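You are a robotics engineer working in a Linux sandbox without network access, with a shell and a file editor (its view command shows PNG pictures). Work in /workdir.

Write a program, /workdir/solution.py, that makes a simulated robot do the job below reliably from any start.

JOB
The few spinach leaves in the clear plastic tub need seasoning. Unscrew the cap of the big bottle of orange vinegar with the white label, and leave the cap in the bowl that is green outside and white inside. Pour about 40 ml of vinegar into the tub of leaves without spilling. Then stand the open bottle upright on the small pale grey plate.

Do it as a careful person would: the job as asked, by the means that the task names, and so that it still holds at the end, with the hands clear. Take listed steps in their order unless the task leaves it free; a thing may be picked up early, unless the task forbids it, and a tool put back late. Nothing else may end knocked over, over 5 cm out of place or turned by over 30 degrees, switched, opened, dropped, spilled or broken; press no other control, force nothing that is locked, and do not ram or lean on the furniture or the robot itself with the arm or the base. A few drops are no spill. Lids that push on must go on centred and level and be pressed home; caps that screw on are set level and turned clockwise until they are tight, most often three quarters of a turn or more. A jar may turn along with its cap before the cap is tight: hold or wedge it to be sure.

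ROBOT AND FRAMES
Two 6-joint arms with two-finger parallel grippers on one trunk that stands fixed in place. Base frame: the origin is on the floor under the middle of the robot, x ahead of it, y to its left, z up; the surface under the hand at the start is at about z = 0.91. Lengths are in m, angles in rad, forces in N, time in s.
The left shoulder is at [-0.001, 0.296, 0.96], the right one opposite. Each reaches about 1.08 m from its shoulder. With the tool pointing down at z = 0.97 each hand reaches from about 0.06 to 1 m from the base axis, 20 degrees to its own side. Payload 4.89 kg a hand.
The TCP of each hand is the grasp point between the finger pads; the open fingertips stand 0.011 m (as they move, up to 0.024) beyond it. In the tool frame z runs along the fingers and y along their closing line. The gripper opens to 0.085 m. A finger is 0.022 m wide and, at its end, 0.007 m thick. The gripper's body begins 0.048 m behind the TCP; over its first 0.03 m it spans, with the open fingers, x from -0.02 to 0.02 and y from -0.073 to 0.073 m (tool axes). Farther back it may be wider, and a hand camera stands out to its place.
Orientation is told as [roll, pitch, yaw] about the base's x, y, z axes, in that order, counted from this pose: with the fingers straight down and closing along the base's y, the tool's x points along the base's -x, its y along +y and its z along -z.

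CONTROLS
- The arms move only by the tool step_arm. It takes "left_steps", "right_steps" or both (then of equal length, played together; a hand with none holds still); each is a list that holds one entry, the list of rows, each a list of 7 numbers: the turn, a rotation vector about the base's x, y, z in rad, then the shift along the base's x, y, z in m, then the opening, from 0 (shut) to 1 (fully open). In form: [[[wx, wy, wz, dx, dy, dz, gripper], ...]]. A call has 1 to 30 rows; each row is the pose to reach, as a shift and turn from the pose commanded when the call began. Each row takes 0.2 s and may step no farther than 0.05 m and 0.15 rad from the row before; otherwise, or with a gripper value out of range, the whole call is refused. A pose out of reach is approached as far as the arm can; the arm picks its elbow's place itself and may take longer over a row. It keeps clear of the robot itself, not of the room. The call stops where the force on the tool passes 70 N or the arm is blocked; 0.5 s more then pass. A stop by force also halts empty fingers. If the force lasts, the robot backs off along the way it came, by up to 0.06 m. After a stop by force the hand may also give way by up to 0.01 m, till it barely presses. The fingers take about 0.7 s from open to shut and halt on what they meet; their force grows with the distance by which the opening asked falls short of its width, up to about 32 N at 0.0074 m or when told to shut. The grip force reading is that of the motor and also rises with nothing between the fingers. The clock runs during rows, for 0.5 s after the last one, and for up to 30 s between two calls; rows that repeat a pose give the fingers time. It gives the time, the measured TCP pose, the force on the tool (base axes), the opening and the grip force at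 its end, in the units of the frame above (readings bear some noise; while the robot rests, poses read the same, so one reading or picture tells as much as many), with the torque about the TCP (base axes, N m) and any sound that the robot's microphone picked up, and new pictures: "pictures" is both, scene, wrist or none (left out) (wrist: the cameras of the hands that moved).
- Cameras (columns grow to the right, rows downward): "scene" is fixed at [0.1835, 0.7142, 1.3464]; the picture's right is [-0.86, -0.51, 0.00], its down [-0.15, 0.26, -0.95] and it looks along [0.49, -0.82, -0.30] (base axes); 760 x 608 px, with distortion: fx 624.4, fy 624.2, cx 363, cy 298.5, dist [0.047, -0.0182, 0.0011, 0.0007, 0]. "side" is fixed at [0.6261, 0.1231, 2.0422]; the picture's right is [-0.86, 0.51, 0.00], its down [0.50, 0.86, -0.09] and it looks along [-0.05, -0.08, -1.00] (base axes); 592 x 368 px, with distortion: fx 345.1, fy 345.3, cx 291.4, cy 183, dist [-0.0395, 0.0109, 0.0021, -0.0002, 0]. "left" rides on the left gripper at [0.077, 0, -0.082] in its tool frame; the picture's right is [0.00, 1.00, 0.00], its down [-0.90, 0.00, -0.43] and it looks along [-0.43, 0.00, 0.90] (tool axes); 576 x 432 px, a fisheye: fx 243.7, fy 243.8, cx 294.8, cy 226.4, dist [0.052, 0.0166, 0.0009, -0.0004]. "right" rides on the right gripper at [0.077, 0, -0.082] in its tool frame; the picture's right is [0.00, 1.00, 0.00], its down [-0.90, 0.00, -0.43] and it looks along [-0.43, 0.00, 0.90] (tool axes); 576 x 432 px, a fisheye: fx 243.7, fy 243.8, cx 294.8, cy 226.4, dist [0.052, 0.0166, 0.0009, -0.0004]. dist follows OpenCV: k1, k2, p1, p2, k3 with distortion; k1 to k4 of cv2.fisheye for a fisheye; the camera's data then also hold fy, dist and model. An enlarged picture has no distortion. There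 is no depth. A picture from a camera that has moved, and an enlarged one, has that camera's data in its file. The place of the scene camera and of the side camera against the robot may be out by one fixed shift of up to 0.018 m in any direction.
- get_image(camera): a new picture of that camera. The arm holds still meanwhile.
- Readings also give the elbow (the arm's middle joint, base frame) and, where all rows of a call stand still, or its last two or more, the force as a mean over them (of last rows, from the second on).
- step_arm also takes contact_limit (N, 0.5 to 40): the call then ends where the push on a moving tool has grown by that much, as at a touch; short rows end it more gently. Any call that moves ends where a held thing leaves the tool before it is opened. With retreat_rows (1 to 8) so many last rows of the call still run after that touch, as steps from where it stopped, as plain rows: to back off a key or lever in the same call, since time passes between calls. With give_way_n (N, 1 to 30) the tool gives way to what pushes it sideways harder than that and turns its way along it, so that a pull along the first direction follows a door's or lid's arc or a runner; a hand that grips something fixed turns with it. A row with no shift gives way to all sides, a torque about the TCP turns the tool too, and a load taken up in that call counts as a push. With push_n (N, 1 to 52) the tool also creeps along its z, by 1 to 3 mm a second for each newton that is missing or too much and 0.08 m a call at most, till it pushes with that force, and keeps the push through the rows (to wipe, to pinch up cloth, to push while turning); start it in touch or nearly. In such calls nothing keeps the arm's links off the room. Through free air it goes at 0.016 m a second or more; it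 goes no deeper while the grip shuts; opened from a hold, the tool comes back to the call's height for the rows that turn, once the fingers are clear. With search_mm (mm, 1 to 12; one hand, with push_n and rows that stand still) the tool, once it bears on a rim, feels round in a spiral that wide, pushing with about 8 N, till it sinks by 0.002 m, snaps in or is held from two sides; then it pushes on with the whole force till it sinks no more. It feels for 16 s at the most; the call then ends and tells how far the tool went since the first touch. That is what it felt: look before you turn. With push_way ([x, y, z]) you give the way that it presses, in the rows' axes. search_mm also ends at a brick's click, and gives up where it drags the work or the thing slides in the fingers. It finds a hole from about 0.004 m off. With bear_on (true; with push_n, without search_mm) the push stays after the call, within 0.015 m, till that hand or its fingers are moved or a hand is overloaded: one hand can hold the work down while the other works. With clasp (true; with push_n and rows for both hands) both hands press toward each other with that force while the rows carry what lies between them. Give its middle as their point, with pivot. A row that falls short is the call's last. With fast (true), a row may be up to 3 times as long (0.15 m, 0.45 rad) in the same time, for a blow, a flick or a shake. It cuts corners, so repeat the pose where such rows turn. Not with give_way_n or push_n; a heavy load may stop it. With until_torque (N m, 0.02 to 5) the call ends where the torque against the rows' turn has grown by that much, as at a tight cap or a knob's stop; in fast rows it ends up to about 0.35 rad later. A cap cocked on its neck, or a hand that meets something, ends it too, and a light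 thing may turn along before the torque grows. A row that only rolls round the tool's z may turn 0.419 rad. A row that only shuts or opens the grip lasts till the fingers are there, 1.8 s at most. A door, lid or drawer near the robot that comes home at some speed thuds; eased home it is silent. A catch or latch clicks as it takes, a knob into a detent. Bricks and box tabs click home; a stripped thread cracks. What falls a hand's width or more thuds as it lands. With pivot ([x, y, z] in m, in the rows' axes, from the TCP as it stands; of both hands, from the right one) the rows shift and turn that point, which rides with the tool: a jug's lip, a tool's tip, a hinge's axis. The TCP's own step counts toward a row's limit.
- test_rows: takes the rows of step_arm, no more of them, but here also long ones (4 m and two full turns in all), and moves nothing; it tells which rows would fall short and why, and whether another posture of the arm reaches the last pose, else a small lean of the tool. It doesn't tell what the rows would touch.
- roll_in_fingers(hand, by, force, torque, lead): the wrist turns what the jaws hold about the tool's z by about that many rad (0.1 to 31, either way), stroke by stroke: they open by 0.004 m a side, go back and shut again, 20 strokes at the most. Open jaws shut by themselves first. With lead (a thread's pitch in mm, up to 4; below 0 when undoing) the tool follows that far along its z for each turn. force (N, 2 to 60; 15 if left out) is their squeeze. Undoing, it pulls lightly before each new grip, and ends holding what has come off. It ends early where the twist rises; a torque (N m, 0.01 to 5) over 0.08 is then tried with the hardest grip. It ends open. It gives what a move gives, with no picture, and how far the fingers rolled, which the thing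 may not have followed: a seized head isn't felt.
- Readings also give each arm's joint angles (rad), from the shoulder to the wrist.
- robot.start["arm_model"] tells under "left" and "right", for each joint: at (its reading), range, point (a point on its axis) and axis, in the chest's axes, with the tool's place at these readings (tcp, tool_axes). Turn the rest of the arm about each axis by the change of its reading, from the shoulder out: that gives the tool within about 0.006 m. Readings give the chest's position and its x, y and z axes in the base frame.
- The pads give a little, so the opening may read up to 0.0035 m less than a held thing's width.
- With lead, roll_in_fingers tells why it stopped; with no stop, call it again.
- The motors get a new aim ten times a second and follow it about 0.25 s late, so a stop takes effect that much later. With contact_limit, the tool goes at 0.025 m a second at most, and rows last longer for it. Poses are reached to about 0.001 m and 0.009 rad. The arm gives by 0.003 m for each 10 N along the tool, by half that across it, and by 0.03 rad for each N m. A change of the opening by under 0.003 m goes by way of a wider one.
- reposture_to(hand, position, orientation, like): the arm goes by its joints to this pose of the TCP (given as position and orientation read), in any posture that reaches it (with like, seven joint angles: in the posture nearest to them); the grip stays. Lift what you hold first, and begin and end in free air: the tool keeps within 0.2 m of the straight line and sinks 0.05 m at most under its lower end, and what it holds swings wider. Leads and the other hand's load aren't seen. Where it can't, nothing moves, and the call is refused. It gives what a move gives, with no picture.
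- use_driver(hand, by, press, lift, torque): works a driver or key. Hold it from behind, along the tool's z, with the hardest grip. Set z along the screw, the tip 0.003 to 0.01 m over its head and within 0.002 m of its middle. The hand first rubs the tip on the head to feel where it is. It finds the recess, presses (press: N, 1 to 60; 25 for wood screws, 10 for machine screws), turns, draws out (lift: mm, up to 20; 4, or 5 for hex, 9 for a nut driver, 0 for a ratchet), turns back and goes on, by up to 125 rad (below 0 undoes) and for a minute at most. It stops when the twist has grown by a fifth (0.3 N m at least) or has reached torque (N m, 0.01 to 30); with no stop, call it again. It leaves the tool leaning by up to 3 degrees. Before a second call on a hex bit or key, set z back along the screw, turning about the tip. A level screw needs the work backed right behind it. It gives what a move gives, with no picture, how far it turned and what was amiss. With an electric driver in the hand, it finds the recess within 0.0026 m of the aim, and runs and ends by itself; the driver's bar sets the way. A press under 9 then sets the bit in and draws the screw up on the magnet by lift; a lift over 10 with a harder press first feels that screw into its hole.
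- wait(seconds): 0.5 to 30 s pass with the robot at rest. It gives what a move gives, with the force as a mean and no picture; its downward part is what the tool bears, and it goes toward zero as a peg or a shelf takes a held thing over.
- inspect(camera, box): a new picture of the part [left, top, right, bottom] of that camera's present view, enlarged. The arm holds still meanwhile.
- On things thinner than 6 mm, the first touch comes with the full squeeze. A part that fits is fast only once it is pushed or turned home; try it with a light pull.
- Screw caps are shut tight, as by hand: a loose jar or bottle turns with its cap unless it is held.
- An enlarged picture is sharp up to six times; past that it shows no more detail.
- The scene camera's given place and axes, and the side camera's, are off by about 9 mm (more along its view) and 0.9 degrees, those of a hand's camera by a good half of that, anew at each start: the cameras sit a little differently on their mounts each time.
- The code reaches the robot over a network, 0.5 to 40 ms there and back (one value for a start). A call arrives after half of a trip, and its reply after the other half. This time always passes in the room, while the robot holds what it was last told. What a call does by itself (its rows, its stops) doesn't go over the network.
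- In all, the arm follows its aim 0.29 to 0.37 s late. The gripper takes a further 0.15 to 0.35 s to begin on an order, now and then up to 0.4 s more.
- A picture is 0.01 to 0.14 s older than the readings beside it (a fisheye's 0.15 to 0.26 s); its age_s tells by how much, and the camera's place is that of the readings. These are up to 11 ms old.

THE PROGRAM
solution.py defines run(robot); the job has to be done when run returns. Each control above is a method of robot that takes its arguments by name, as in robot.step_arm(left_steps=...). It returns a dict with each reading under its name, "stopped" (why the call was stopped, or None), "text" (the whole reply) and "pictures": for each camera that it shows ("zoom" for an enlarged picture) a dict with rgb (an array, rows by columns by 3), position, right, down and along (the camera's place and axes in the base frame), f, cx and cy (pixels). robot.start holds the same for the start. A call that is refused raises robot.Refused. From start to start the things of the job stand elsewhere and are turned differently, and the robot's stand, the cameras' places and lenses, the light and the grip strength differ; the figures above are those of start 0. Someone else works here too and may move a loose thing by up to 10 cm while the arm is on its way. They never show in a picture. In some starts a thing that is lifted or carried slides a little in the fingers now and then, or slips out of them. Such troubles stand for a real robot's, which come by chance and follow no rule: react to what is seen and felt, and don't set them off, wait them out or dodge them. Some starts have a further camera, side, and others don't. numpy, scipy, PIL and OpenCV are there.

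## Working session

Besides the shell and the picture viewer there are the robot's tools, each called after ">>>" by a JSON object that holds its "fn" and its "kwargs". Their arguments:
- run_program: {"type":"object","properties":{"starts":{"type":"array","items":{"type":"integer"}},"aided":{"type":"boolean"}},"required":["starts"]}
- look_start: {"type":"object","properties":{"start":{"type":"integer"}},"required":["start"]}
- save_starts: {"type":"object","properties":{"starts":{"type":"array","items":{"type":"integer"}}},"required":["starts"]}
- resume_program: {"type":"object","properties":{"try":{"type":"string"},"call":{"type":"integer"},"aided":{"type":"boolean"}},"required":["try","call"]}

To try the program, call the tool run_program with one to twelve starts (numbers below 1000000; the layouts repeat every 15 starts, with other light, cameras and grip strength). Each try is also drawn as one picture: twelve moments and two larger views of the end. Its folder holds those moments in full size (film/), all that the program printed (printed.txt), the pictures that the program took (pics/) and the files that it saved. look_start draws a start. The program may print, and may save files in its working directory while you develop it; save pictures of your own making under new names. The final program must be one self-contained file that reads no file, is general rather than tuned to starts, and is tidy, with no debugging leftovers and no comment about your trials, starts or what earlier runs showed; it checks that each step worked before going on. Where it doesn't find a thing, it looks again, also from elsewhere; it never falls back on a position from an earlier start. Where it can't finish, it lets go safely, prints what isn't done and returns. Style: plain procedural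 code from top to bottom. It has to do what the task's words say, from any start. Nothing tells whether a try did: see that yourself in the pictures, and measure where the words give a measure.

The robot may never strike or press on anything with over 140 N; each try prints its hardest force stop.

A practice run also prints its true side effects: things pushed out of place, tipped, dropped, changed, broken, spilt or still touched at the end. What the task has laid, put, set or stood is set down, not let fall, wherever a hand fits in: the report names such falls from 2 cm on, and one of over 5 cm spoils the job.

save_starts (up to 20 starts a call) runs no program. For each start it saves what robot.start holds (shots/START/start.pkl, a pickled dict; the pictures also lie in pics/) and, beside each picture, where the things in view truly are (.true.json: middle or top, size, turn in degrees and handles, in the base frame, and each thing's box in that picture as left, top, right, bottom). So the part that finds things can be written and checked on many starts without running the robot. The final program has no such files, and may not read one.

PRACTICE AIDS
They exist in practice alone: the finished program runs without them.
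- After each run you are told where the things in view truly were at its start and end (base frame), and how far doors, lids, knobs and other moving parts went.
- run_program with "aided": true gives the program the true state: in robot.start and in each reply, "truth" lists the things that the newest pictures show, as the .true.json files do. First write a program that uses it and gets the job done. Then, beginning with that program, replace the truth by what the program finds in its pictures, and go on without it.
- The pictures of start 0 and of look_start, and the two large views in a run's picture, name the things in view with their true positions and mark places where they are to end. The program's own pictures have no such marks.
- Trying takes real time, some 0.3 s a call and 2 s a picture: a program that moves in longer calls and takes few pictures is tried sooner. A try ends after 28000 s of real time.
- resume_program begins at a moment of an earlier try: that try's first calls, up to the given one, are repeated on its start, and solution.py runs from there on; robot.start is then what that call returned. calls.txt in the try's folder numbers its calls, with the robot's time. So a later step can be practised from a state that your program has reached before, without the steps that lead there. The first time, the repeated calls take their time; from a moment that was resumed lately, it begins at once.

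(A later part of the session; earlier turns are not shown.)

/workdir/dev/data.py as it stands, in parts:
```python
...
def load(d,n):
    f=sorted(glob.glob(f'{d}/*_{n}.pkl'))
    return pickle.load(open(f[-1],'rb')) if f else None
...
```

```bash
cd /workdir/runs; python - <<'EOF'
import pickle,glob
for f in sorted(glob.glob('010_start25/*.pkl')):
    r=pickle.load(open(f,'rb'))
    L=[(t['centre']) for t in r['truth'] or [] if t['name']=='spinach leaf' and t['centre'][1]>-0.3]
    if L and (int(f[-7:-4])<10 or int(f[-7:-4])>88): print(f[-7:-4],r['where'][:20],L)
EOF
grep -E "^(9[3-9]|1[01][0-9]|12[0-6]) " 010_start25/log.txt | grep step_arm | cut -c1-170
```

```text
009 survey [[0.796, 0.222, 0.918]]
090 refind<pour [[0.796, 0.222, 0.918], [0.863, 0.16, 0.918], [0.948, 0.212, 0.919]]
093 refind<tip<pour [[0.796, 0.222, 0.918], [0.863, 0.16, 0.918], [0.948, 0.212, 0.919]]
101 gauge<gauge<carry<po [[0.796, 0.222, 0.918], [0.864, 0.16, 0.918], [0.948, 0.212, 0.919]]
103 refind<pour [[0.796, 0.222, 0.918], [0.864, 0.16, 0.918], [0.948, 0.212, 0.919]]
106 refind<tip<pour [[0.796, 0.222, 0.919], [0.864, 0.16, 0.918], [0.948, 0.212, 0.919]]
114 gauge<gauge<carry<po [[0.796, 0.222, 0.918], [0.864, 0.16, 0.918], [0.951, 0.213, 0.919]]
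116 refind<pour [[0.796, 0.222, 0.918], [0.864, 0.16, 0.918], [0.951, 0.213, 0.919]]
119 refind<tip<pour [[0.796, 0.222, 0.918], [0.864, 0.16, 0.918], [0.951, 0.213, 0.919]]
127 gauge<gauge<carry<po [[0.796, 0.222, 0.918], [0.483, 0.153, 0.916], [0.864, 0.16, 0.918]]
131 gauge<gauge<carry<st [[0.796, 0.222, 0.918], [0.864, 0.16, 0.918]]
134 refind<stand_bottle [[0.483, 0.153, 0.916]]
148 refind<stand_bottle [[0.483, 0.153, 0.916]]
150 refind<stand_bottle [[0.483, 0.153, 0.916]]
152 refind<stand_bottle [[0.483, 0.153, 0.916]]
94 step_arm right tip<pour t 169.9 [0.7081, 0.2421, 1.1078] [-90.1  31.7 155. ] F [0.1, -1.0, -11.5] w 0.0767 q [ 0.5  0.8  0.   0.9  0.1 -0.9  1. ] 
96 step_arm right move<tip<pour t 174.5 [0.6648, 0.2408, 1.1905] [-144.2   89.7  100.6] F [0.0, -0.1, -11.6] w 0.0767 q [ 0.5  0.7  0.   0.9  0.  -1.   0. ] 
98 step_arm left move<watch_tub<carry<pour t 175.4 [0.8079, 0.3657, 1.239] [  0.3 -30.3 -70.2] F [0.3, 0.4, -0.1] w 0.0853 q [-0.3  0.5  0.   0.7  1.3  1.  -1.5] 
99 step_arm right move<carry<pour t 176.3 [0.6649, 0.2412, 1.1895] [ -36.    89.7 -151.1] F [-0.9, -0.4, -11.8] w 0.0767 q [ 0.5  0.7  0.   0.9  0.  -1.   0. ] 
104 step_arm right move<tip<pour t 184.8 [0.709, 0.2423, 1.1067] [-90.2  24.  154.9] F [-0.1, 0.5, -10.7] w 0.0767 q [ 0.5  0.8  0.   0.9  0.1 -0.9  1.2] 
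107 step_arm right tip<pour t 191.5 [0.7088, 0.2421, 1.1035] [-90.1  27.4 154.9] F [-0.5, 0.0, -10.6] w 0.0767 q [ 0.5  0.8  0.   0.9  0.1 -0.9  1.1] 
109 step_arm right move<tip<pour t 196.3 [0.6636, 0.2413, 1.1902] [ -41.7   89.8 -156.7] F [0.8, -0.3, -10.8] w 0.0767 q [ 0.5  0.7  0.   0.9  0.  -1.   0. ] 
111 step_arm left move<watch_tub<carry<pour t 197.2 [0.8077, 0.3648, 1.2376] [  0.3 -30.3 -70.1] F [0.2, 1.1, 0.5] w 0.0853 q [-0.3  0.5  0.   0.7  1.3  1.  -1.5] 
112 step_arm right move<carry<pour t 198.1 [0.664, 0.2413, 1.1901] [ 68.5  89.7 -46.5] F [-0.5, 0.3, -10.2] w 0.0767 q [ 0.5  0.7  0.   0.9  0.  -1.  -0. ] 
117 step_arm right move<tip<pour t 206.7 [0.7099, 0.2414, 1.1053] [-89.8  23.  155.1] F [-0.3, 1.6, -10.8] w 0.0767 q [ 0.5  0.8  0.   0.9  0.1 -0.9  1.2] 
120 step_arm right tip<pour t 213.3 [0.7091, 0.2418, 1.1044] [-90.3  26.9 154.9] F [-0.7, -0.4, -10.9] w 0.0767 q [ 0.5  0.8  0.   0.9  0.1 -0.9  1.1] 
122 step_arm right move<tip<pour t 218.1 [0.6643, 0.2424, 1.191] [-137.5   89.7  107.4] F [-0.5, 0.3, -10.9] w 0.0767 q [ 0.5  0.7  0.   0.9  0.  -1.   0. ] 
124 step_arm left move<watch_tub<carry<pour t 219.0 [0.8078, 0.3653, 1.2385] [  0.2 -30.3 -69.6] F [-0.5, -0.9, -1.1] w 0.0853 q [-0.3  0.5  0.   0.7  1.3  1.  -1.5] 
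125 step_arm right move<carry<pour t 219.9 [0.6647, 0.2405, 1.1898] [-127.2   89.7  117.7] F [0.1, -0.1, -10.6] w 0.0767 q [ 0.5  0.7  0.   0.9  0.  -1.   0. ] 
```

```bash
cd /workdir; wc -l dev/main.py; sed -n 1,330p dev/main.py
```

```text
873 dev/main.py
"""Open the vinegar bottle, leave its cap in the bowl, pour 40 ml into the tub and stand the bottle on the plate.

The right hand holds the bottle from the side throughout. The left hand works the cap and otherwise serves as an eye.
All things are found in the pictures of the two hand cameras, and found anew before a hand closes in on them.
Lengths are in m and forces in N; angles are in degrees unless they go to the robot.
"""
import cv2
import numpy as np
from scipy.optimize import least_squares
from scipy.spatial.transform import Rotation as Rot

UP = np.array([0.0, 0.0, 1.0])
TABLE = 0.91
WORKTOP = (0.25, 1.15, -0.65, 0.75)
RIGHT_ARM_AXIS = np.array([0.06, -0.42])

BOWL_R, BOWL_H, BOWL_FLOOR = 0.074, 0.068, 0.008
PLATE_R, PLATE_H, PLATE_FLOOR = 0.099, 0.019, 0.005
TUB_HALF, TUB_H, TUB_CORNER = np.array([0.145, 0.085]), 0.085, 0.028

# The bottle, by height above its foot.
BOTTLE_R, BOTTLE_H, MOUTH_R = 0.0385, 0.246, 0.015
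CAP_R, CAP_TOP = 0.0173, 0.249
INSIDE_H = np.array([0.004, 0.168, 0.176, 0.1925, 0.224, BOTTLE_H])
INSIDE_R = np.array([0.0365, 0.0365, 0.035, 0.0288, 0.0125, 0.0125])
# Rings round it (foot, label, purple band): height, radius, change of log colour upward.
FOOT_RINGS = ((0.0055, 0.037, (0.7, 0, -0.7)), (0.053, 0.0395, (-0.5, 0, 1)))
BAND_RINGS = ((0.1475, 0.0395, (-0.3, -0.5, -0.2)), (0.1533, 0.0395, (0.7, 0, -0.7)))
# Its outline (vinegar, label, cap): two heights, radius, change of log colour outward (None: any change).
WALLS = ((0.009, 0.05, 0.0372, (-0.7, 0, 0.7)), (0.056, 0.15, 0.0395, None), (0.235, CAP_TOP, CAP_R, (0.3, 0.3, 0.3)))

GRIP_H = 0.12
CARRY_Z = TABLE + 0.28
POUR_ML, POUR_SLACK_ML = 40, 4
POUR_YAW = 65
POUR_HEAD = 3.0     # tilt beyond the brim angle that lets the wanted amount run out in POUR_ROWS
POUR_ROWS = 10

# Where the open fingers stand in a hand camera's picture.
FINGERS = np.array([(0, 432), (25, 395), (80, 333), (130, 320), (185, 253), (222, 253), (227, 310), (207, 365), (218, 383),
                    (368, 383), (380, 365), (363, 310), (368, 256), (405, 256), (460, 320), (510, 333), (562, 395), (576, 432)])

now = {}        # the newest readings
opening = {}    # the opening asked of each hand
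mounts = {}     # each hand camera's shift and turn on its mount
known = {}      # where the things were last seen, and what has been measured of the bottle


class Trouble(Exception):
    """A step did not work."""


class Slipped(Trouble):
    """A held thing has slid in the fingers or out of them."""


# ---------------------------------------------------------------------------------------------------------- cameras

def view_of(picture, hand):
    view = {'hand': hand, 'rgb': picture['rgb'], 'at': np.array(picture['position'], float),
            'axes': Rot.from_matrix(np.c_[picture['right'], picture['down'], picture['along']]).as_matrix(),
            'f': np.array([picture['f'], picture.get('fy', picture['f'])], float),
            'c': np.array([picture['cx'], picture['cy']], float),
            'dist': picture['dist'] if picture.get('model') == 'fisheye' else None,
            'free': np.ones(picture['rgb'].shape[:2], np.uint8)}
    if view['dist'] is not None:
        view['free'][:] = 0
        cv2.circle(view['free'], (int(picture['cx']), int(picture['cy'])), int(1.17 * picture['f']), 1, -1)
        cv2.fillPoly(view['free'], [FINGERS], 0)
    return view


def remounted(view, errors):
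    error = errors[view['hand']]
    return {**view, 'at': view['at'] + view['axes'] @ error[:3], 'axes': view['axes'] @ Rot.from_rotvec(error[3:]).as_matrix()}


def fisheye_gain(view, angle):
    return 1 + sum(k * np.minimum(angle, 1.6) ** (2 * n + 2) for n, k in enumerate(view['dist']))


def project(view, points):
    q = (points - view['at']) @ view['axes']
    if view['dist'] is None:
        return view['c'] + view['f'] * q[..., :2] / np.maximum(q[..., 2:], 1e-6)
    aside = np.hypot(q[..., 0], q[..., 1]) + 1e-12
    angle = np.arctan2(aside, q[..., 2])
    return view['c'] + view['f'] * q[..., :2] * (angle * fisheye_gain(view, angle) / aside)[..., None]


def rays(view, pixels):
    """Unit rays through pixels of a fisheye, in the camera's axes."""
    flat = (np.array(pixels, float) - view['c']) / view['f']
    angle = radius = np.hypot(flat[:, 0], flat[:, 1]) + 1e-12
    for _ in range(12):
        angle = radius / fisheye_gain(view, angle)
    return np.c_[flat * (np.sin(angle) / radius)[:, None], np.cos(angle)]


def sample(view, image, points):
    """The image's values at a 2-d array of points in the room, and whether the view shows each."""
    pixels = project(view, points).astype(np.float32)
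    values = cv2.remap(image.astype(np.float32), pixels, None, cv2.INTER_LINEAR, borderMode=cv2.BORDER_REPLICATE)
    return values, cv2.remap(view['free'], pixels, None, cv2.INTER_NEAREST).astype(np.float32)


def match_features(views):
    """Pairs of rays from two views that show the same spot of the room."""
    sift = cv2.SIFT_create(nfeatures=2500, contrastThreshold=0.02, enable_precise_upscale=True)
    found = []
    for view in views:
        keys, looks = sift.detectAndCompute(cv2.cvtColor(view['rgb'], cv2.COLOR_RGB2GRAY), view['free'])
        if len(keys) > 10:
            found.append((view, rays(view, [k.pt for k in keys]), np.sqrt(looks / (looks.sum(1, keepdims=True) + 1e-6))))
    matches = []
    for i, (one, rays_one, looks_one) in enumerate(found):
        for two, rays_two, looks_two in found[:i]:
            base = two['at'] - one['at']
            if np.linalg.norm(base) < 0.05:
                continue
            a, b = rays_one @ one['axes'].T, rays_two @ two['axes'].T
            na, nb = np.cross(base, a), np.cross(base, b)
            miss = np.abs(na @ b.T) / np.sqrt((na ** 2).sum(1)[:, None] + (nb ** 2).sum(1))
            gap = np.sqrt(np.maximum(0, 2 - 2 * looks_one @ looks_two.T))
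            gap[(miss > 0.05) | (na @ nb.T < 0)] = 2
            best = gap.argmin(1)
            first, second = np.partition(gap, 1, axis=1)[:, :2].T
            good = (first < 0.75 * second) & (first < 0.45) & (gap.argmin(0)[best] == np.arange(len(best)))
            matches.append((one, two, rays_one[good], rays_two[best[good]]))
    return matches


def calibrate(views):
    """How the hand cameras sit on their mounts: the errors that make matching rays meet. None if too few do."""
    matches = match_features(views)

    def misses(x):
        out = [0.1 * x]
        for one, two, a, b in matches:
            one, two = (remounted(view, {'left': x[:6], 'right': x[6:]}) for view in (one, two))
            a, b, base = a @ one['axes'].T, b @ two['axes'].T, two['at'] - one['at']
            na, nb = np.cross(base, a), np.cross(base, b)
            out.append((na * b).sum(1) / np.sqrt((na ** 2).sum(1) + (nb ** 2).sum(1)))
        return np.concatenate(out)

    x = np.zeros(12)
    for scale in (0.01, 0.004, 0.0015):
        x = least_squares(misses, x, loss='cauchy', f_scale=scale).x
    return {'left': x[:6], 'right': x[6:]} if (np.abs(misses(x)) < 0.003).sum() > 300 else None


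# -------------------------------------------------------------------------------------------- finding things in views
# Each finder scores the places of an area (x from, x to, y from, y to) and returns the best with its score.

def ramp(x, low, high):
    return np.clip((x - low) / (high - low), 0, 1)


def colours(view):
    return cv2.GaussianBlur(view['rgb'].astype(np.float32), (0, 0), 0.7)


def orange(view):
    r, g, b = cv2.split(colours(view))
    return ramp((r - b) / (r + 6), 0.45, 0.8) * ramp(g / (r + 1), 0.15, 0.3) * ramp(g / (r + 1), 0.9, 0.75)


def green(view):
    r, g, b = cv2.split(colours(view))
    return ramp((g - np.maximum(r, b)) / (g + 12), 0.06, 0.16)


def pale(view):
    r, _, b = cv2.split(colours(view))
    return ramp(np.minimum(r, b) / (np.maximum(r, b) + 12), 0.5, 0.68)


def around(xy, reach):
    return xy[0] - reach, xy[0] + reach, xy[1] - reach, xy[1] + reach


def grid(area, step, z, margin=0.0):
    x, y = np.meshgrid(np.arange(area[0] - margin, area[1] + margin, step), np.arange(area[2] - margin, area[3] + margin, step),
                       indexing='ij')
    return np.dstack([x, y, np.full_like(x, z)])


def circle(count):
    angles = np.linspace(0, 2 * np.pi, count, endpoint=False)
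    return np.c_[np.cos(angles), np.sin(angles)]


def mean_at(image, offsets, step, weights=1.0):
    """For each cell of a grid, the weighted mean of the image at these offsets from it."""
    half = int(np.abs(offsets).max() / step) + 2
    kernel = np.zeros((2 * half + 1, 2 * half + 1), np.float32)
    np.add.at(kernel, tuple(np.round(offsets.T / step).astype(int) + half), weights / len(offsets))
    return cv2.filter2D(image.astype(np.float32), -1, kernel, borderType=cv2.BORDER_CONSTANT)


def peak(scores, points):
    best = np.unravel_index(scores.argmax(), scores.shape)
    return points[best][:2].copy(), float(scores[best])


def find_dish(views, area, radius, height):
    """A round rim of this size at this height, plain and pale inside."""
    step = 0.002
    points = grid(area, step, TABLE + height, radius)
    sums = 0
    for view in views:
        flat, seen = sample(view, np.log(colours(view)[:, :, 2] + 12), points)
        seen = cv2.erode(seen, np.ones((3, 3)))
        slope = np.array(np.gradient(cv2.GaussianBlur(flat, (0, 0), 1.0)))
        gx, gy = slope * seen / np.sqrt((slope ** 2).sum(0) + 0.04 ** 2)
        plain = sample(view, pale(view), points)[0] * (seen - gx * gx - gy * gy)
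        sums = sums + np.array([gx, gy, gx * gx - gy * gy, 2 * gx * gy, seen, plain])
    ring = circle(360)
    nx, ny = ring.T
    least = 0.6 * len(views) ** 0.5
    weights = (-0.3 * nx, -0.3 * ny, 0.7 * (nx * nx - ny * ny), 1.4 * nx * ny)
    rim = sum(mean_at(part, radius * ring, step, weight) for part, weight in zip(sums, weights))
    rim /= np.maximum(mean_at(sums[4], radius * ring, step), least)
    band = np.vstack([share * radius * ring for share in (0.7, 0.78, 0.86)])
    inside = mean_at(sums[5], band, step) / np.maximum(mean_at(sums[4], band, step), least)
    return peak(rim * ramp(inside, 0.15, 0.5), points)


def find_bowl(views, area):
    return find_dish(views, area, BOWL_R, BOWL_H)


def find_plate(views, area):
    return find_dish(views, area, PLATE_R, PLATE_H)


def tub_rim():
    """Points of the tub's rim about its middle, and their normals."""
    corners = circle(88)[np.arange(88) % 22 > 0]
    points, normals = [np.sign(corners) * (TUB_HALF - TUB_CORNER) + TUB_CORNER * corners], [corners]
    for normal, spacing in (((1, 0), 0.001), ((-1, 0), 0.001), ((0, 1), 0.002), ((0, -1), 0.002)):
        way = np.abs(normal[::-1])
        along = np.arange(TUB_CORNER - TUB_HALF @ way, TUB_HALF @ way - TUB_CORNER, spacing)
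        points.append(normal * TUB_HALF + along[:, None] * way)
        normals.append(np.tile(normal, (len(along), 1)))
    return np.vstack(points), np.vstack(normals)


def find_tub(views, area):
    """The bright line of the clear tub's rim, with a few green leaves inside. Its place is x, y and yaw."""
    step = 0.002
    points = grid(area, step, TABLE + TUB_H, TUB_HALF[0])
    sums = 0
    for view in views:
        flat, seen = sample(view, np.log(view['rgb'][:, :, 1] + 12.0), points)
        flat, seen = cv2.GaussianBlur(flat, (0, 0), 1.2), cv2.erode(seen, np.ones((5, 5)))
        xx, yy, xy = (cv2.Sobel(flat, -1, dy, dx, scale=-0.25) for dx, dy in ((2, 0), (0, 2), (1, 1)))
        gain = seen * (xx + yy > 0) / np.sqrt(xx * xx + yy * yy + 2 * xy * xy + 0.015 ** 2)
        leaf, floor_seen = sample(view, green(view), points - (TUB_H - 0.008) * UP)
        sums = sums + np.array([(xx - yy) * gain, 2 * xy * gain, seen, leaf * floor_seen, floor_seen])
    straight, skew = (cv2.GaussianBlur(part / np.maximum(sums[2], len(views) ** 0.5), (0, 0), 0.8) for part in sums[:2])
    leaves = ramp(sums[3] / np.maximum(sums[4], 1), 0.3, 0.6)
    outline, normals = tub_rim()
    floor = grid((-0.12, 0.12, -0.065, 0.065), step / 2, 0).reshape(-1, 3)[:, :2]
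    best = (None, -1.0)
    for yaw in np.arange(-90, 90, 1.5):
        spin = turn('z', yaw)[:2, :2].T
        nx, ny = (normals @ spin).T
        rim = mean_at(straight, outline @ spin, step, nx * nx - ny * ny) + mean_at(skew, outline @ spin, step, 2 * nx * ny)
        share = mean_at(leaves, floor @ spin, step)
        middle, score = peak(rim * ramp(share, 0.005, 0.04) * ramp(share, 0.5, 0.3), points)
        if score > best[1]:
            best = (np.r_[middle, yaw], score)
    return best


def spot_bottle(views, area, floor):
    """Roughly: a column of the bottle's width that is orange below and above a label."""
    feet = grid(area, 0.006, floor)
    front, beside = [(0.036 * np.cos(a), 0.036 * np.sin(a)) for a in (-0.8, 0, 0.8)], [(0, -0.047), (0, 0.047)]
    sums = 0
    for view in views:
        toward = (view['at'] - feet) * [1, 1, 0]
        toward /= np.linalg.norm(toward, axis=2, keepdims=True) + 1e-9
        side = np.cross(toward, UP)
        tint = orange(view)
        parts = []
        for image, heights, spots in ((tint, (0.022,), front), (1 - tint, (0.065, 0.12), front),
                                      (tint, (0.158, 0.17), front), (1 - tint, (0.022, 0.165), beside)):
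            got = [sample(view, image, feet + a * toward + b * side + h * UP) for h in heights for a, b in spots]
            parts.append(np.mean([(value * seen, seen) for value, seen in got], axis=0))
        sums = sums + np.array(parts)
    return peak(np.prod(sums[:, 0] / np.maximum(sums[:, 1], len(views) ** 0.5), axis=0), feet)


def bottle_edges(eye, foot, axis, rings, walls=()):
    """The bottle's edges as seen from the eye: points, the way across them and the change of colour that way."""
    toward = eye - foot - (eye - foot) @ axis * axis
    far = np.linalg.norm(toward)
    toward /= far
    side = np.cross(axis, toward)
    edges = []
    for height, radius, change in rings:
        a = np.linspace(-0.85, 0.85, 30)[:, None] * np.arccos(min(radius / far, 1))
        edges.append((foot + height * axis + radius * (np.cos(a) * toward + np.sin(a) * side), axis, change))
    for low, high, radius, change in walls:
        for a in np.array([-1, 1]) * np.arccos(min(radius / far, 1)):
            out = np.cos(a) * toward + np.sin(a) * side
            edges.append((foot + np.linspace(low, high, 20)[:, None] * axis + radius * out, out, change))
    return edges


def edge_support(view, edges):
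    """For each row of the edges' points: how well the picture shows them in sum, and how many it shows."""
    logs = np.log(colours(view) + 10)
    total = count = 0
    for points, across, change in edges:
        sight = points - view['at']
        pixel = (sight ** 2).sum(2) / (np.linalg.norm(np.cross(sight, across), axis=2) + 1e-9) / view['f'][0]
        (ahead, seen), (behind, _) = (sample(view, logs, points + way * pixel[..., None] * across) for way in (1.2, -1.2))
        jump = np.abs(ahead - behind).mean(2) if change is None else (ahead - behind) @ change
        total, count = total + (seen * jump / (np.abs(jump) + 0.4)).sum(1), count + seen.sum(1)
    return np.array([total, count])


def shifted(edges, shifts):
    return [(points + shifts[:, None], across, change) for points, across, change in edges]


def find_bottle(views, area, floor=TABLE):
```

```bash
cd /workdir; sed -n 330,640p dev/main.py
```

```text
def find_bottle(views, area, floor=TABLE):
    """The upright bottle: roughly by its colours, then finely by its edges."""
    xy, rough = spot_bottle(views, area, floor)
    for reach, step in ((0.03, 0.0015), (0.003, 0.0004)):
        foot = np.r_[xy, floor]
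        feet = grid(around(xy, reach), step, floor).reshape(-1, 3)
        total, count = sum(edge_support(view, shifted(bottle_edges(view['at'], foot, UP, FOOT_RINGS + BAND_RINGS, WALLS), feet - foot))
                           for view in views)
        xy, score = peak(total / np.maximum(count, 120), feet)
    return xy, score * ramp(rough, 0.01, 0.05)


def find_cap(views, area, floor=TABLE):
    """A dark spot of the cap's size with lighter ground on all sides."""
    step = 0.002
    points = grid(area, step, floor + 0.012, 0.034)
    got = [sample(view, np.log(colours(view)[:, :, 0] + 12), points) for view in views]
    total, seen = np.sum([(light * seen, seen) for light, seen in got], axis=0)
    light = total / np.maximum(seen, 1)
    middle = mean_at(light, np.vstack([radius * circle(24) for radius in (0.005, 0.009, 0.012, 0.015)]), step)
    sides = np.sort([mean_at(light, np.vstack([0.027 * arc, 0.032 * arc]), step) for arc in np.split(circle(48), 8)], axis=0)
    whole = mean_at(seen > 0, np.vstack([0.015 * circle(24), 0.032 * circle(48)]), step) > 0.99
    return peak((sides[:3].mean(0) - middle) * whole, points)


FINDERS = {'bottle': (find_bottle, 0.17), 'bowl': (find_bowl, 0.5), 'plate': (find_plate, 0.4), 'tub': (find_tub, 0.26),
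           'cap': (find_cap, 0.2)}


def find(name, views, area, *floor):
    """Where the views show the thing, or None."""
    finder, enough = FINDERS[name]
    place, score = finder(views, area, *floor)
    return place if score > enough else None


def find_band(view, position, axis):
    """For the bottle in the hand: the height of the grip above its foot, by the top of the label, and a score."""
    grips = np.arange(GRIP_H - 0.012, GRIP_H + 0.022, 0.0002)
    slides = -grips[:, None] * axis
    total, count = edge_support(view, shifted(bottle_edges(view['at'], position, axis, BAND_RINGS), slides))
    rings = shifted(bottle_edges(view['at'], position, axis, [(h, BOTTLE_R, None) for h in (0.144, 0.151, 0.161, 0.165)]), slides)
    label, band, low, high = (sample(view, orange(view), points)[0].mean(1) for points, _, _ in rings)
    scores = total / np.maximum(count, 30) * ramp(np.minimum(low, high) - np.maximum(label, band), 0.05, 0.3)
    return grips[scores.argmax()], scores.max()


def find_surface(view, foot, axis):
    """The height of the vinegar above the bottle's foot, by the near and far edge of its surface, and a score."""
    toward = (view['at'] - foot) * [1, 1, 0]
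    toward /= np.linalg.norm(toward)
    a = np.linspace(-1, 1, 60)[:, None]
    levels = np.arange(0.165, 0.205, 0.0001)
    arcs = np.interp(levels, INSIDE_H, INSIDE_R)[:, None, None] * (np.cos(a) * toward + np.sin(a) * np.cross(UP, toward))
    middles = foot + levels[:, None, None] * axis
    total, _ = edge_support(view, [(middles + way * arcs, UP, (-0.8, 0.5, 0.3)) for way in (1, -1)])
    scores = np.convolve(total / 60, np.hanning(11) / 5, 'same')
    return levels[scores.argmax()], scores.max()


# ------------------------------------------------------------------------------------------------------ the vinegar

def millilitres(level=BOTTLE_H, tilt=0.0):
    """What the bottle holds: upright to this level, or tilted with the vinegar at its lip."""
    heights, slice_h = np.linspace(INSIDE_H[0], level, 1000, retstep=True)
    radii = np.interp(heights, INSIDE_H, INSIDE_R)
    dry = np.clip((INSIDE_R[-1] - (BOTTLE_H - heights) / np.tan(np.radians(tilt))) / radii, -1, 1) if tilt else -1
    return (radii ** 2 * (np.arccos(dry) - dry * np.sqrt(1 - dry * dry))).sum() * slice_h * 1e6


def brim_angle(amount):
    """The tilt at which the bottle just keeps this many ml."""
    tilts = np.arange(88.0, 30.0, -0.5)
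    return np.interp(amount, [millilitres(tilt=tilt) for tilt in tilts], tilts)


# ----------------------------------------------------------------------------------------------------------- moving

def turn(axes, degrees):
    return Rot.from_euler(axes, degrees, degrees=True).as_matrix()


def heading(degrees):
    return turn('z', degrees)[:, 0]


def down(yaw=0, pitch=0, roll=0):
    """Tool axes with the fingers down, turned from there."""
    return turn('xyz', [roll, pitch, yaw]) @ np.diag([-1.0, 1.0, -1.0])


def level(yaw, tilt=0):
    """Tool axes with the fingers level toward yaw and the camera on top; a tilt tips a held bottle to the right."""
    return down(yaw + 180, 90) @ turn('z', tilt)


def eye_on(xy, azimuth, distance, z):
    """The pose of a hand whose camera looks at xy from this side, distance and height."""
    axes = down(azimuth - 180, 10 - np.degrees(np.arctan2(distance, z - TABLE - 0.02)))
    return np.r_[xy[:2], z] + distance * heading(azimuth) - axes @ [0.077, 0, -0.082], axes


def side_yaw(xy):
    """The yaw from which the right hand comes at xy with the least bent wrist and without cramping its arm."""
    yaws = np.arange(-60, 91, 2)
    cost = 0
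    for back in (0.242, 0.352):
        wrist = np.array([xy - back * heading(yaw)[:2] - RIGHT_ARM_AXIS for yaw in yaws])
        far = np.linalg.norm(wrist, axis=1)
        bend = yaws - np.degrees(np.arctan2(wrist[:, 1], wrist[:, 0]) - np.arcsin(np.minimum(1, 0.134 / far)))
        cost = cost + (bend / 60) ** 4 + (bend / 200) ** 2 + (np.maximum(0, 0.33 - far) / 0.08) ** 2
    return yaws[cost.argmin()]


def clear_of_bottle(xy):
    """Axes for the left hand over xy with its narrow side to the bottle and its camera away from it."""
    dx, dy = known['bottle'] - xy
    yaw = np.degrees(np.arctan2(dy, dx))
    return down(np.clip(yaw, -140, 110))


def pose(hand):
    roll, pitch, yaw = np.degrees(now[hand + '_orientation'])
    return np.array(now[hand + '_position'], float), down(yaw, pitch, roll)


def apart(a, b):
    return np.linalg.norm(a[:2] - b[:2])


def holds(hand):
    return opening[hand] == 0 and now[hand + '_width'] > 0.008


def rows_for(hand, poses):
    position, axes = pose(hand)
    rows = [np.r_[Rot.from_matrix(a @ axes.T).as_rotvec(), p - position, opening[hand]].tolist() for p, a in poses]
    return {hand + '_steps': [rows]}


def reaches(robot, hand, poses):
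    return 'every row is in reach' in robot.test_rows(**rows_for(hand, poses))['text']


def play(robot, hand, poses, touch=None):
    """Run the poses as rows. With touch (N), tells whether the hand met something; any other stop is trouble."""
    held = holds(hand)
    now.update(robot.step_arm(**rows_for(hand, poses), pictures='none', **({'contact_limit': touch} if touch else {})))
    if held and (not holds(hand) or 'left the tool' in (now['stopped'] or '')):
        raise Slipped(f'the {hand} hand lost what it held')
    if now['stopped'] and not touch:
        raise Trouble(f'the {hand} arm was stopped: {now["stopped"]}')
    return bool(now['stopped'])


def move(robot, hand, position, axes=None, pace=1.0, touch=None):
    """Take the hand along a straight line. With touch (N), tells whether it met something on the way."""
    start, start_axes = pose(hand)
    swing = np.zeros(3) if axes is None else Rot.from_matrix(axes @ start_axes.T).as_rotvec()
    count = int(max(np.linalg.norm(position - start) / 0.044, np.linalg.norm(swing) / 0.13) / pace) + 1
    poses = [(start + share * (position - start), Rot.from_rotvec(share * swing).as_matrix() @ start_axes)
             for share in np.arange(1, count + 1) / count]
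    for first in range(0, count, 30):
        if play(robot, hand, poses[first:first + 30], touch):
            return True
    if np.linalg.norm(pose(hand)[0] - position) > 0.012:
        raise Trouble(f'the {hand} hand does not reach {np.round(position, 2)}')
    return False


def grip(robot, hand, share):
    opening[hand] = share
    now.update(robot.step_arm(**rows_for(hand, [pose(hand)] * 2), pictures='none'))


def rise(robot, hand, z, pace=0.7):
    if pose(hand)[0][2] < z - 0.01:
        move(robot, hand, np.r_[pose(hand)[0][:2], z], pace=pace)


def rest(robot, seconds=0.5):
    now.update(robot.wait(seconds=seconds))


def upward_force(robot, hand):
    rest(robot)
    return now[hand + '_mean force'][2]


def lower(robot, hand, lowest, load):
    """Lower the hand until the ground bears this load, and return the hand's height there."""
    free = upward_force(robot, hand)
    xy = pose(hand)[0][:2]
    for _ in range(4):
        if not move(robot, hand, np.r_[xy, lowest], pace=0.09, touch=max(load, 3)):
            break
        for _ in range(5):
            if upward_force(robot, hand) - free > load:
                return pose(hand)[0][2]
            move(robot, hand, pose(hand)[0] - 0.0007 * UP)
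    raise Trouble(f'the {hand} hand felt no ground')


# ---------------------------------------------------------------------------------------------------------- looking

def snap(robot, hand):
    rest(robot)
    return view_of(robot.get_image(camera=hand)['pictures'][hand], hand)


def look(robot, hand):
    return remounted(snap(robot, hand), mounts)


def refind(robot, name, hands=('left',), floor=()):
    """Find a thing anew near its last place, if need be from other places too, and return how far it has moved."""
    home = pose('left')
    views = [look(robot, hand) for hand in hands]
    place = find(name, views, around(known[name], 0.13), *floor)
    for shift in ((0, 0.06, 0.06), (-0.08, 0.04, 0.08), (0.04, 0.14, 0.06)):
        if place is None:
            move(robot, 'left', home[0] + shift)
            views = views[-1:] + [look(robot, 'left')]
            place = find(name, views, around(known[name], 0.2), *floor)
            move(robot, 'left', *home)
    if place is None:
        raise Trouble(f'the {name} is not to be seen')
    moved, known[name] = apart(place, known[name]), place
    return moved


def gauge(robot):
    """The ml in the bottle, which the right hand holds upright. Also checks that it has not slid far in the fingers."""
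    for swing in (0, -10, -10):
        if swing:
            move(robot, 'right', pose('right')[0], turn('z', swing) @ pose('right')[1], pace=0.5)
        rest(robot, 2.0)
        view = remounted(view_of(robot.inspect(camera='right', box=[160, 110, 430, 380])['pictures']['zoom'], 'right'), mounts)
        position, axes = pose('right')
        known['grip'], score = find_band(view, position, axes[:, 0])
        if score < 0.05 or known['grip'] > GRIP_H + 0.014:
            raise Slipped('the bottle has slid in the fingers')
        height, score = find_surface(view, position - known['grip'] * axes[:, 0], axes[:, 0])
        if score > 0.2:
            return millilitres(height)
    raise Trouble('the level of the vinegar is not to be seen')


def watch_tub(robot):
    """Take the left hand to where it sees the tub and is out of the bottle's way."""
    move(robot, 'left', *eye_on(known['tub'], 110, 0.29, TABLE + 0.36))


# ---------------------------------------------------------------------------------------------------------- the job

def survey(robot):
    """Look over the worktop with both hand cameras, calibrate them and find the four things."""
    stations = (('left', (0.45, 0.28, 0.39), down(55)), ('right', (0.45, -0.22, 0.39), down(55)),
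                ('left', (0.55, 0.32, 0.37), down(0, -28)), ('right', (0.55, -0.15, 0.39), down(0, -28)),
                ('right', (0.55, -0.30, 0.37), down(-55)), ('left', (0.60, 0.20, 0.37), down(-55)),
                ('left', (0.55, 0.30, 0.39), down(0, 20, -25)), ('right', (0.52, -0.25, 0.39), down(0, 20, 25)))
    views = [view_of(robot.start['pictures'][hand], hand) for hand in ('left', 'right')]
    missing = ['bottle', 'bowl', 'plate', 'tub']
    for shift in ((0, 0, 0), (0.03, 0.09, -0.02), (-0.05, -0.08, 0.03)):
        for hand, position, axes in stations:
            move(robot, hand, np.add(position, shift) + TABLE * UP, axes)
            views.append(snap(robot, hand))
        mounts.update(calibrate(views) or {})
        if mounts:
            views = [remounted(view, mounts) for view in views]
            known.update({name: find(name, views, WORKTOP) for name in missing})
            missing = [name for name in missing if known[name] is None]
        if not missing:
            return
        views = []
    raise Trouble('not found: ' + ', '.join(missing))


def close_in(robot, axes):
    """Bring the open right hand down behind the bottle and round it. False if the bottle is not where it was."""
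    both = ('right', 'left')
    for back, up, touch, hands, slack in ((0.12, 0.17, None, both, 0.015), (0.11, 0, 4, both, 0.015),
                                          (0.07, 0, 3, both, 0.004), (0, 0, 3, ('left',), 0.005)):
        start = pose('right')[0]
        goal = np.r_[known['bottle'], TABLE + GRIP_H + up] - back * axes[:, 2]
        if move(robot, 'right', goal, axes, pace=0.5 if touch else 1, touch=touch) or refind(robot, 'bottle', hands) > slack:
            move(robot, 'right', start)
            return False
    return True


def release_bottle(robot):
    position, axes = pose('right')
    known['bottle'] = position[:2]
    grip(robot, 'right', 1)
    move(robot, 'right', position - 0.09 * axes[:, 2], pace=0.45)


def take_bottle(robot):
    """Take hold of the standing bottle from the side, with the left camera watching."""
    for _ in range(5):
        rise(robot, 'right', TABLE + 0.29)
        move(robot, 'left', *eye_on(known['bottle'], 110, 0.25, TABLE + 0.42))
        refind(robot, 'bottle', ('right', 'left'))
        if close_in(robot, level(side_yaw(known['bottle']))):
            grip(robot, 'right', 0)
            position, axes = pose('right')
            if abs(now['right_width'] - 2 * BOTTLE_R) < 0.006:
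                way = axes[:2, 2]
                known['bottle'] = position[:2] + (known['bottle'] - position[:2]) @ way * way
                known['grip'] = position[2] - TABLE
```

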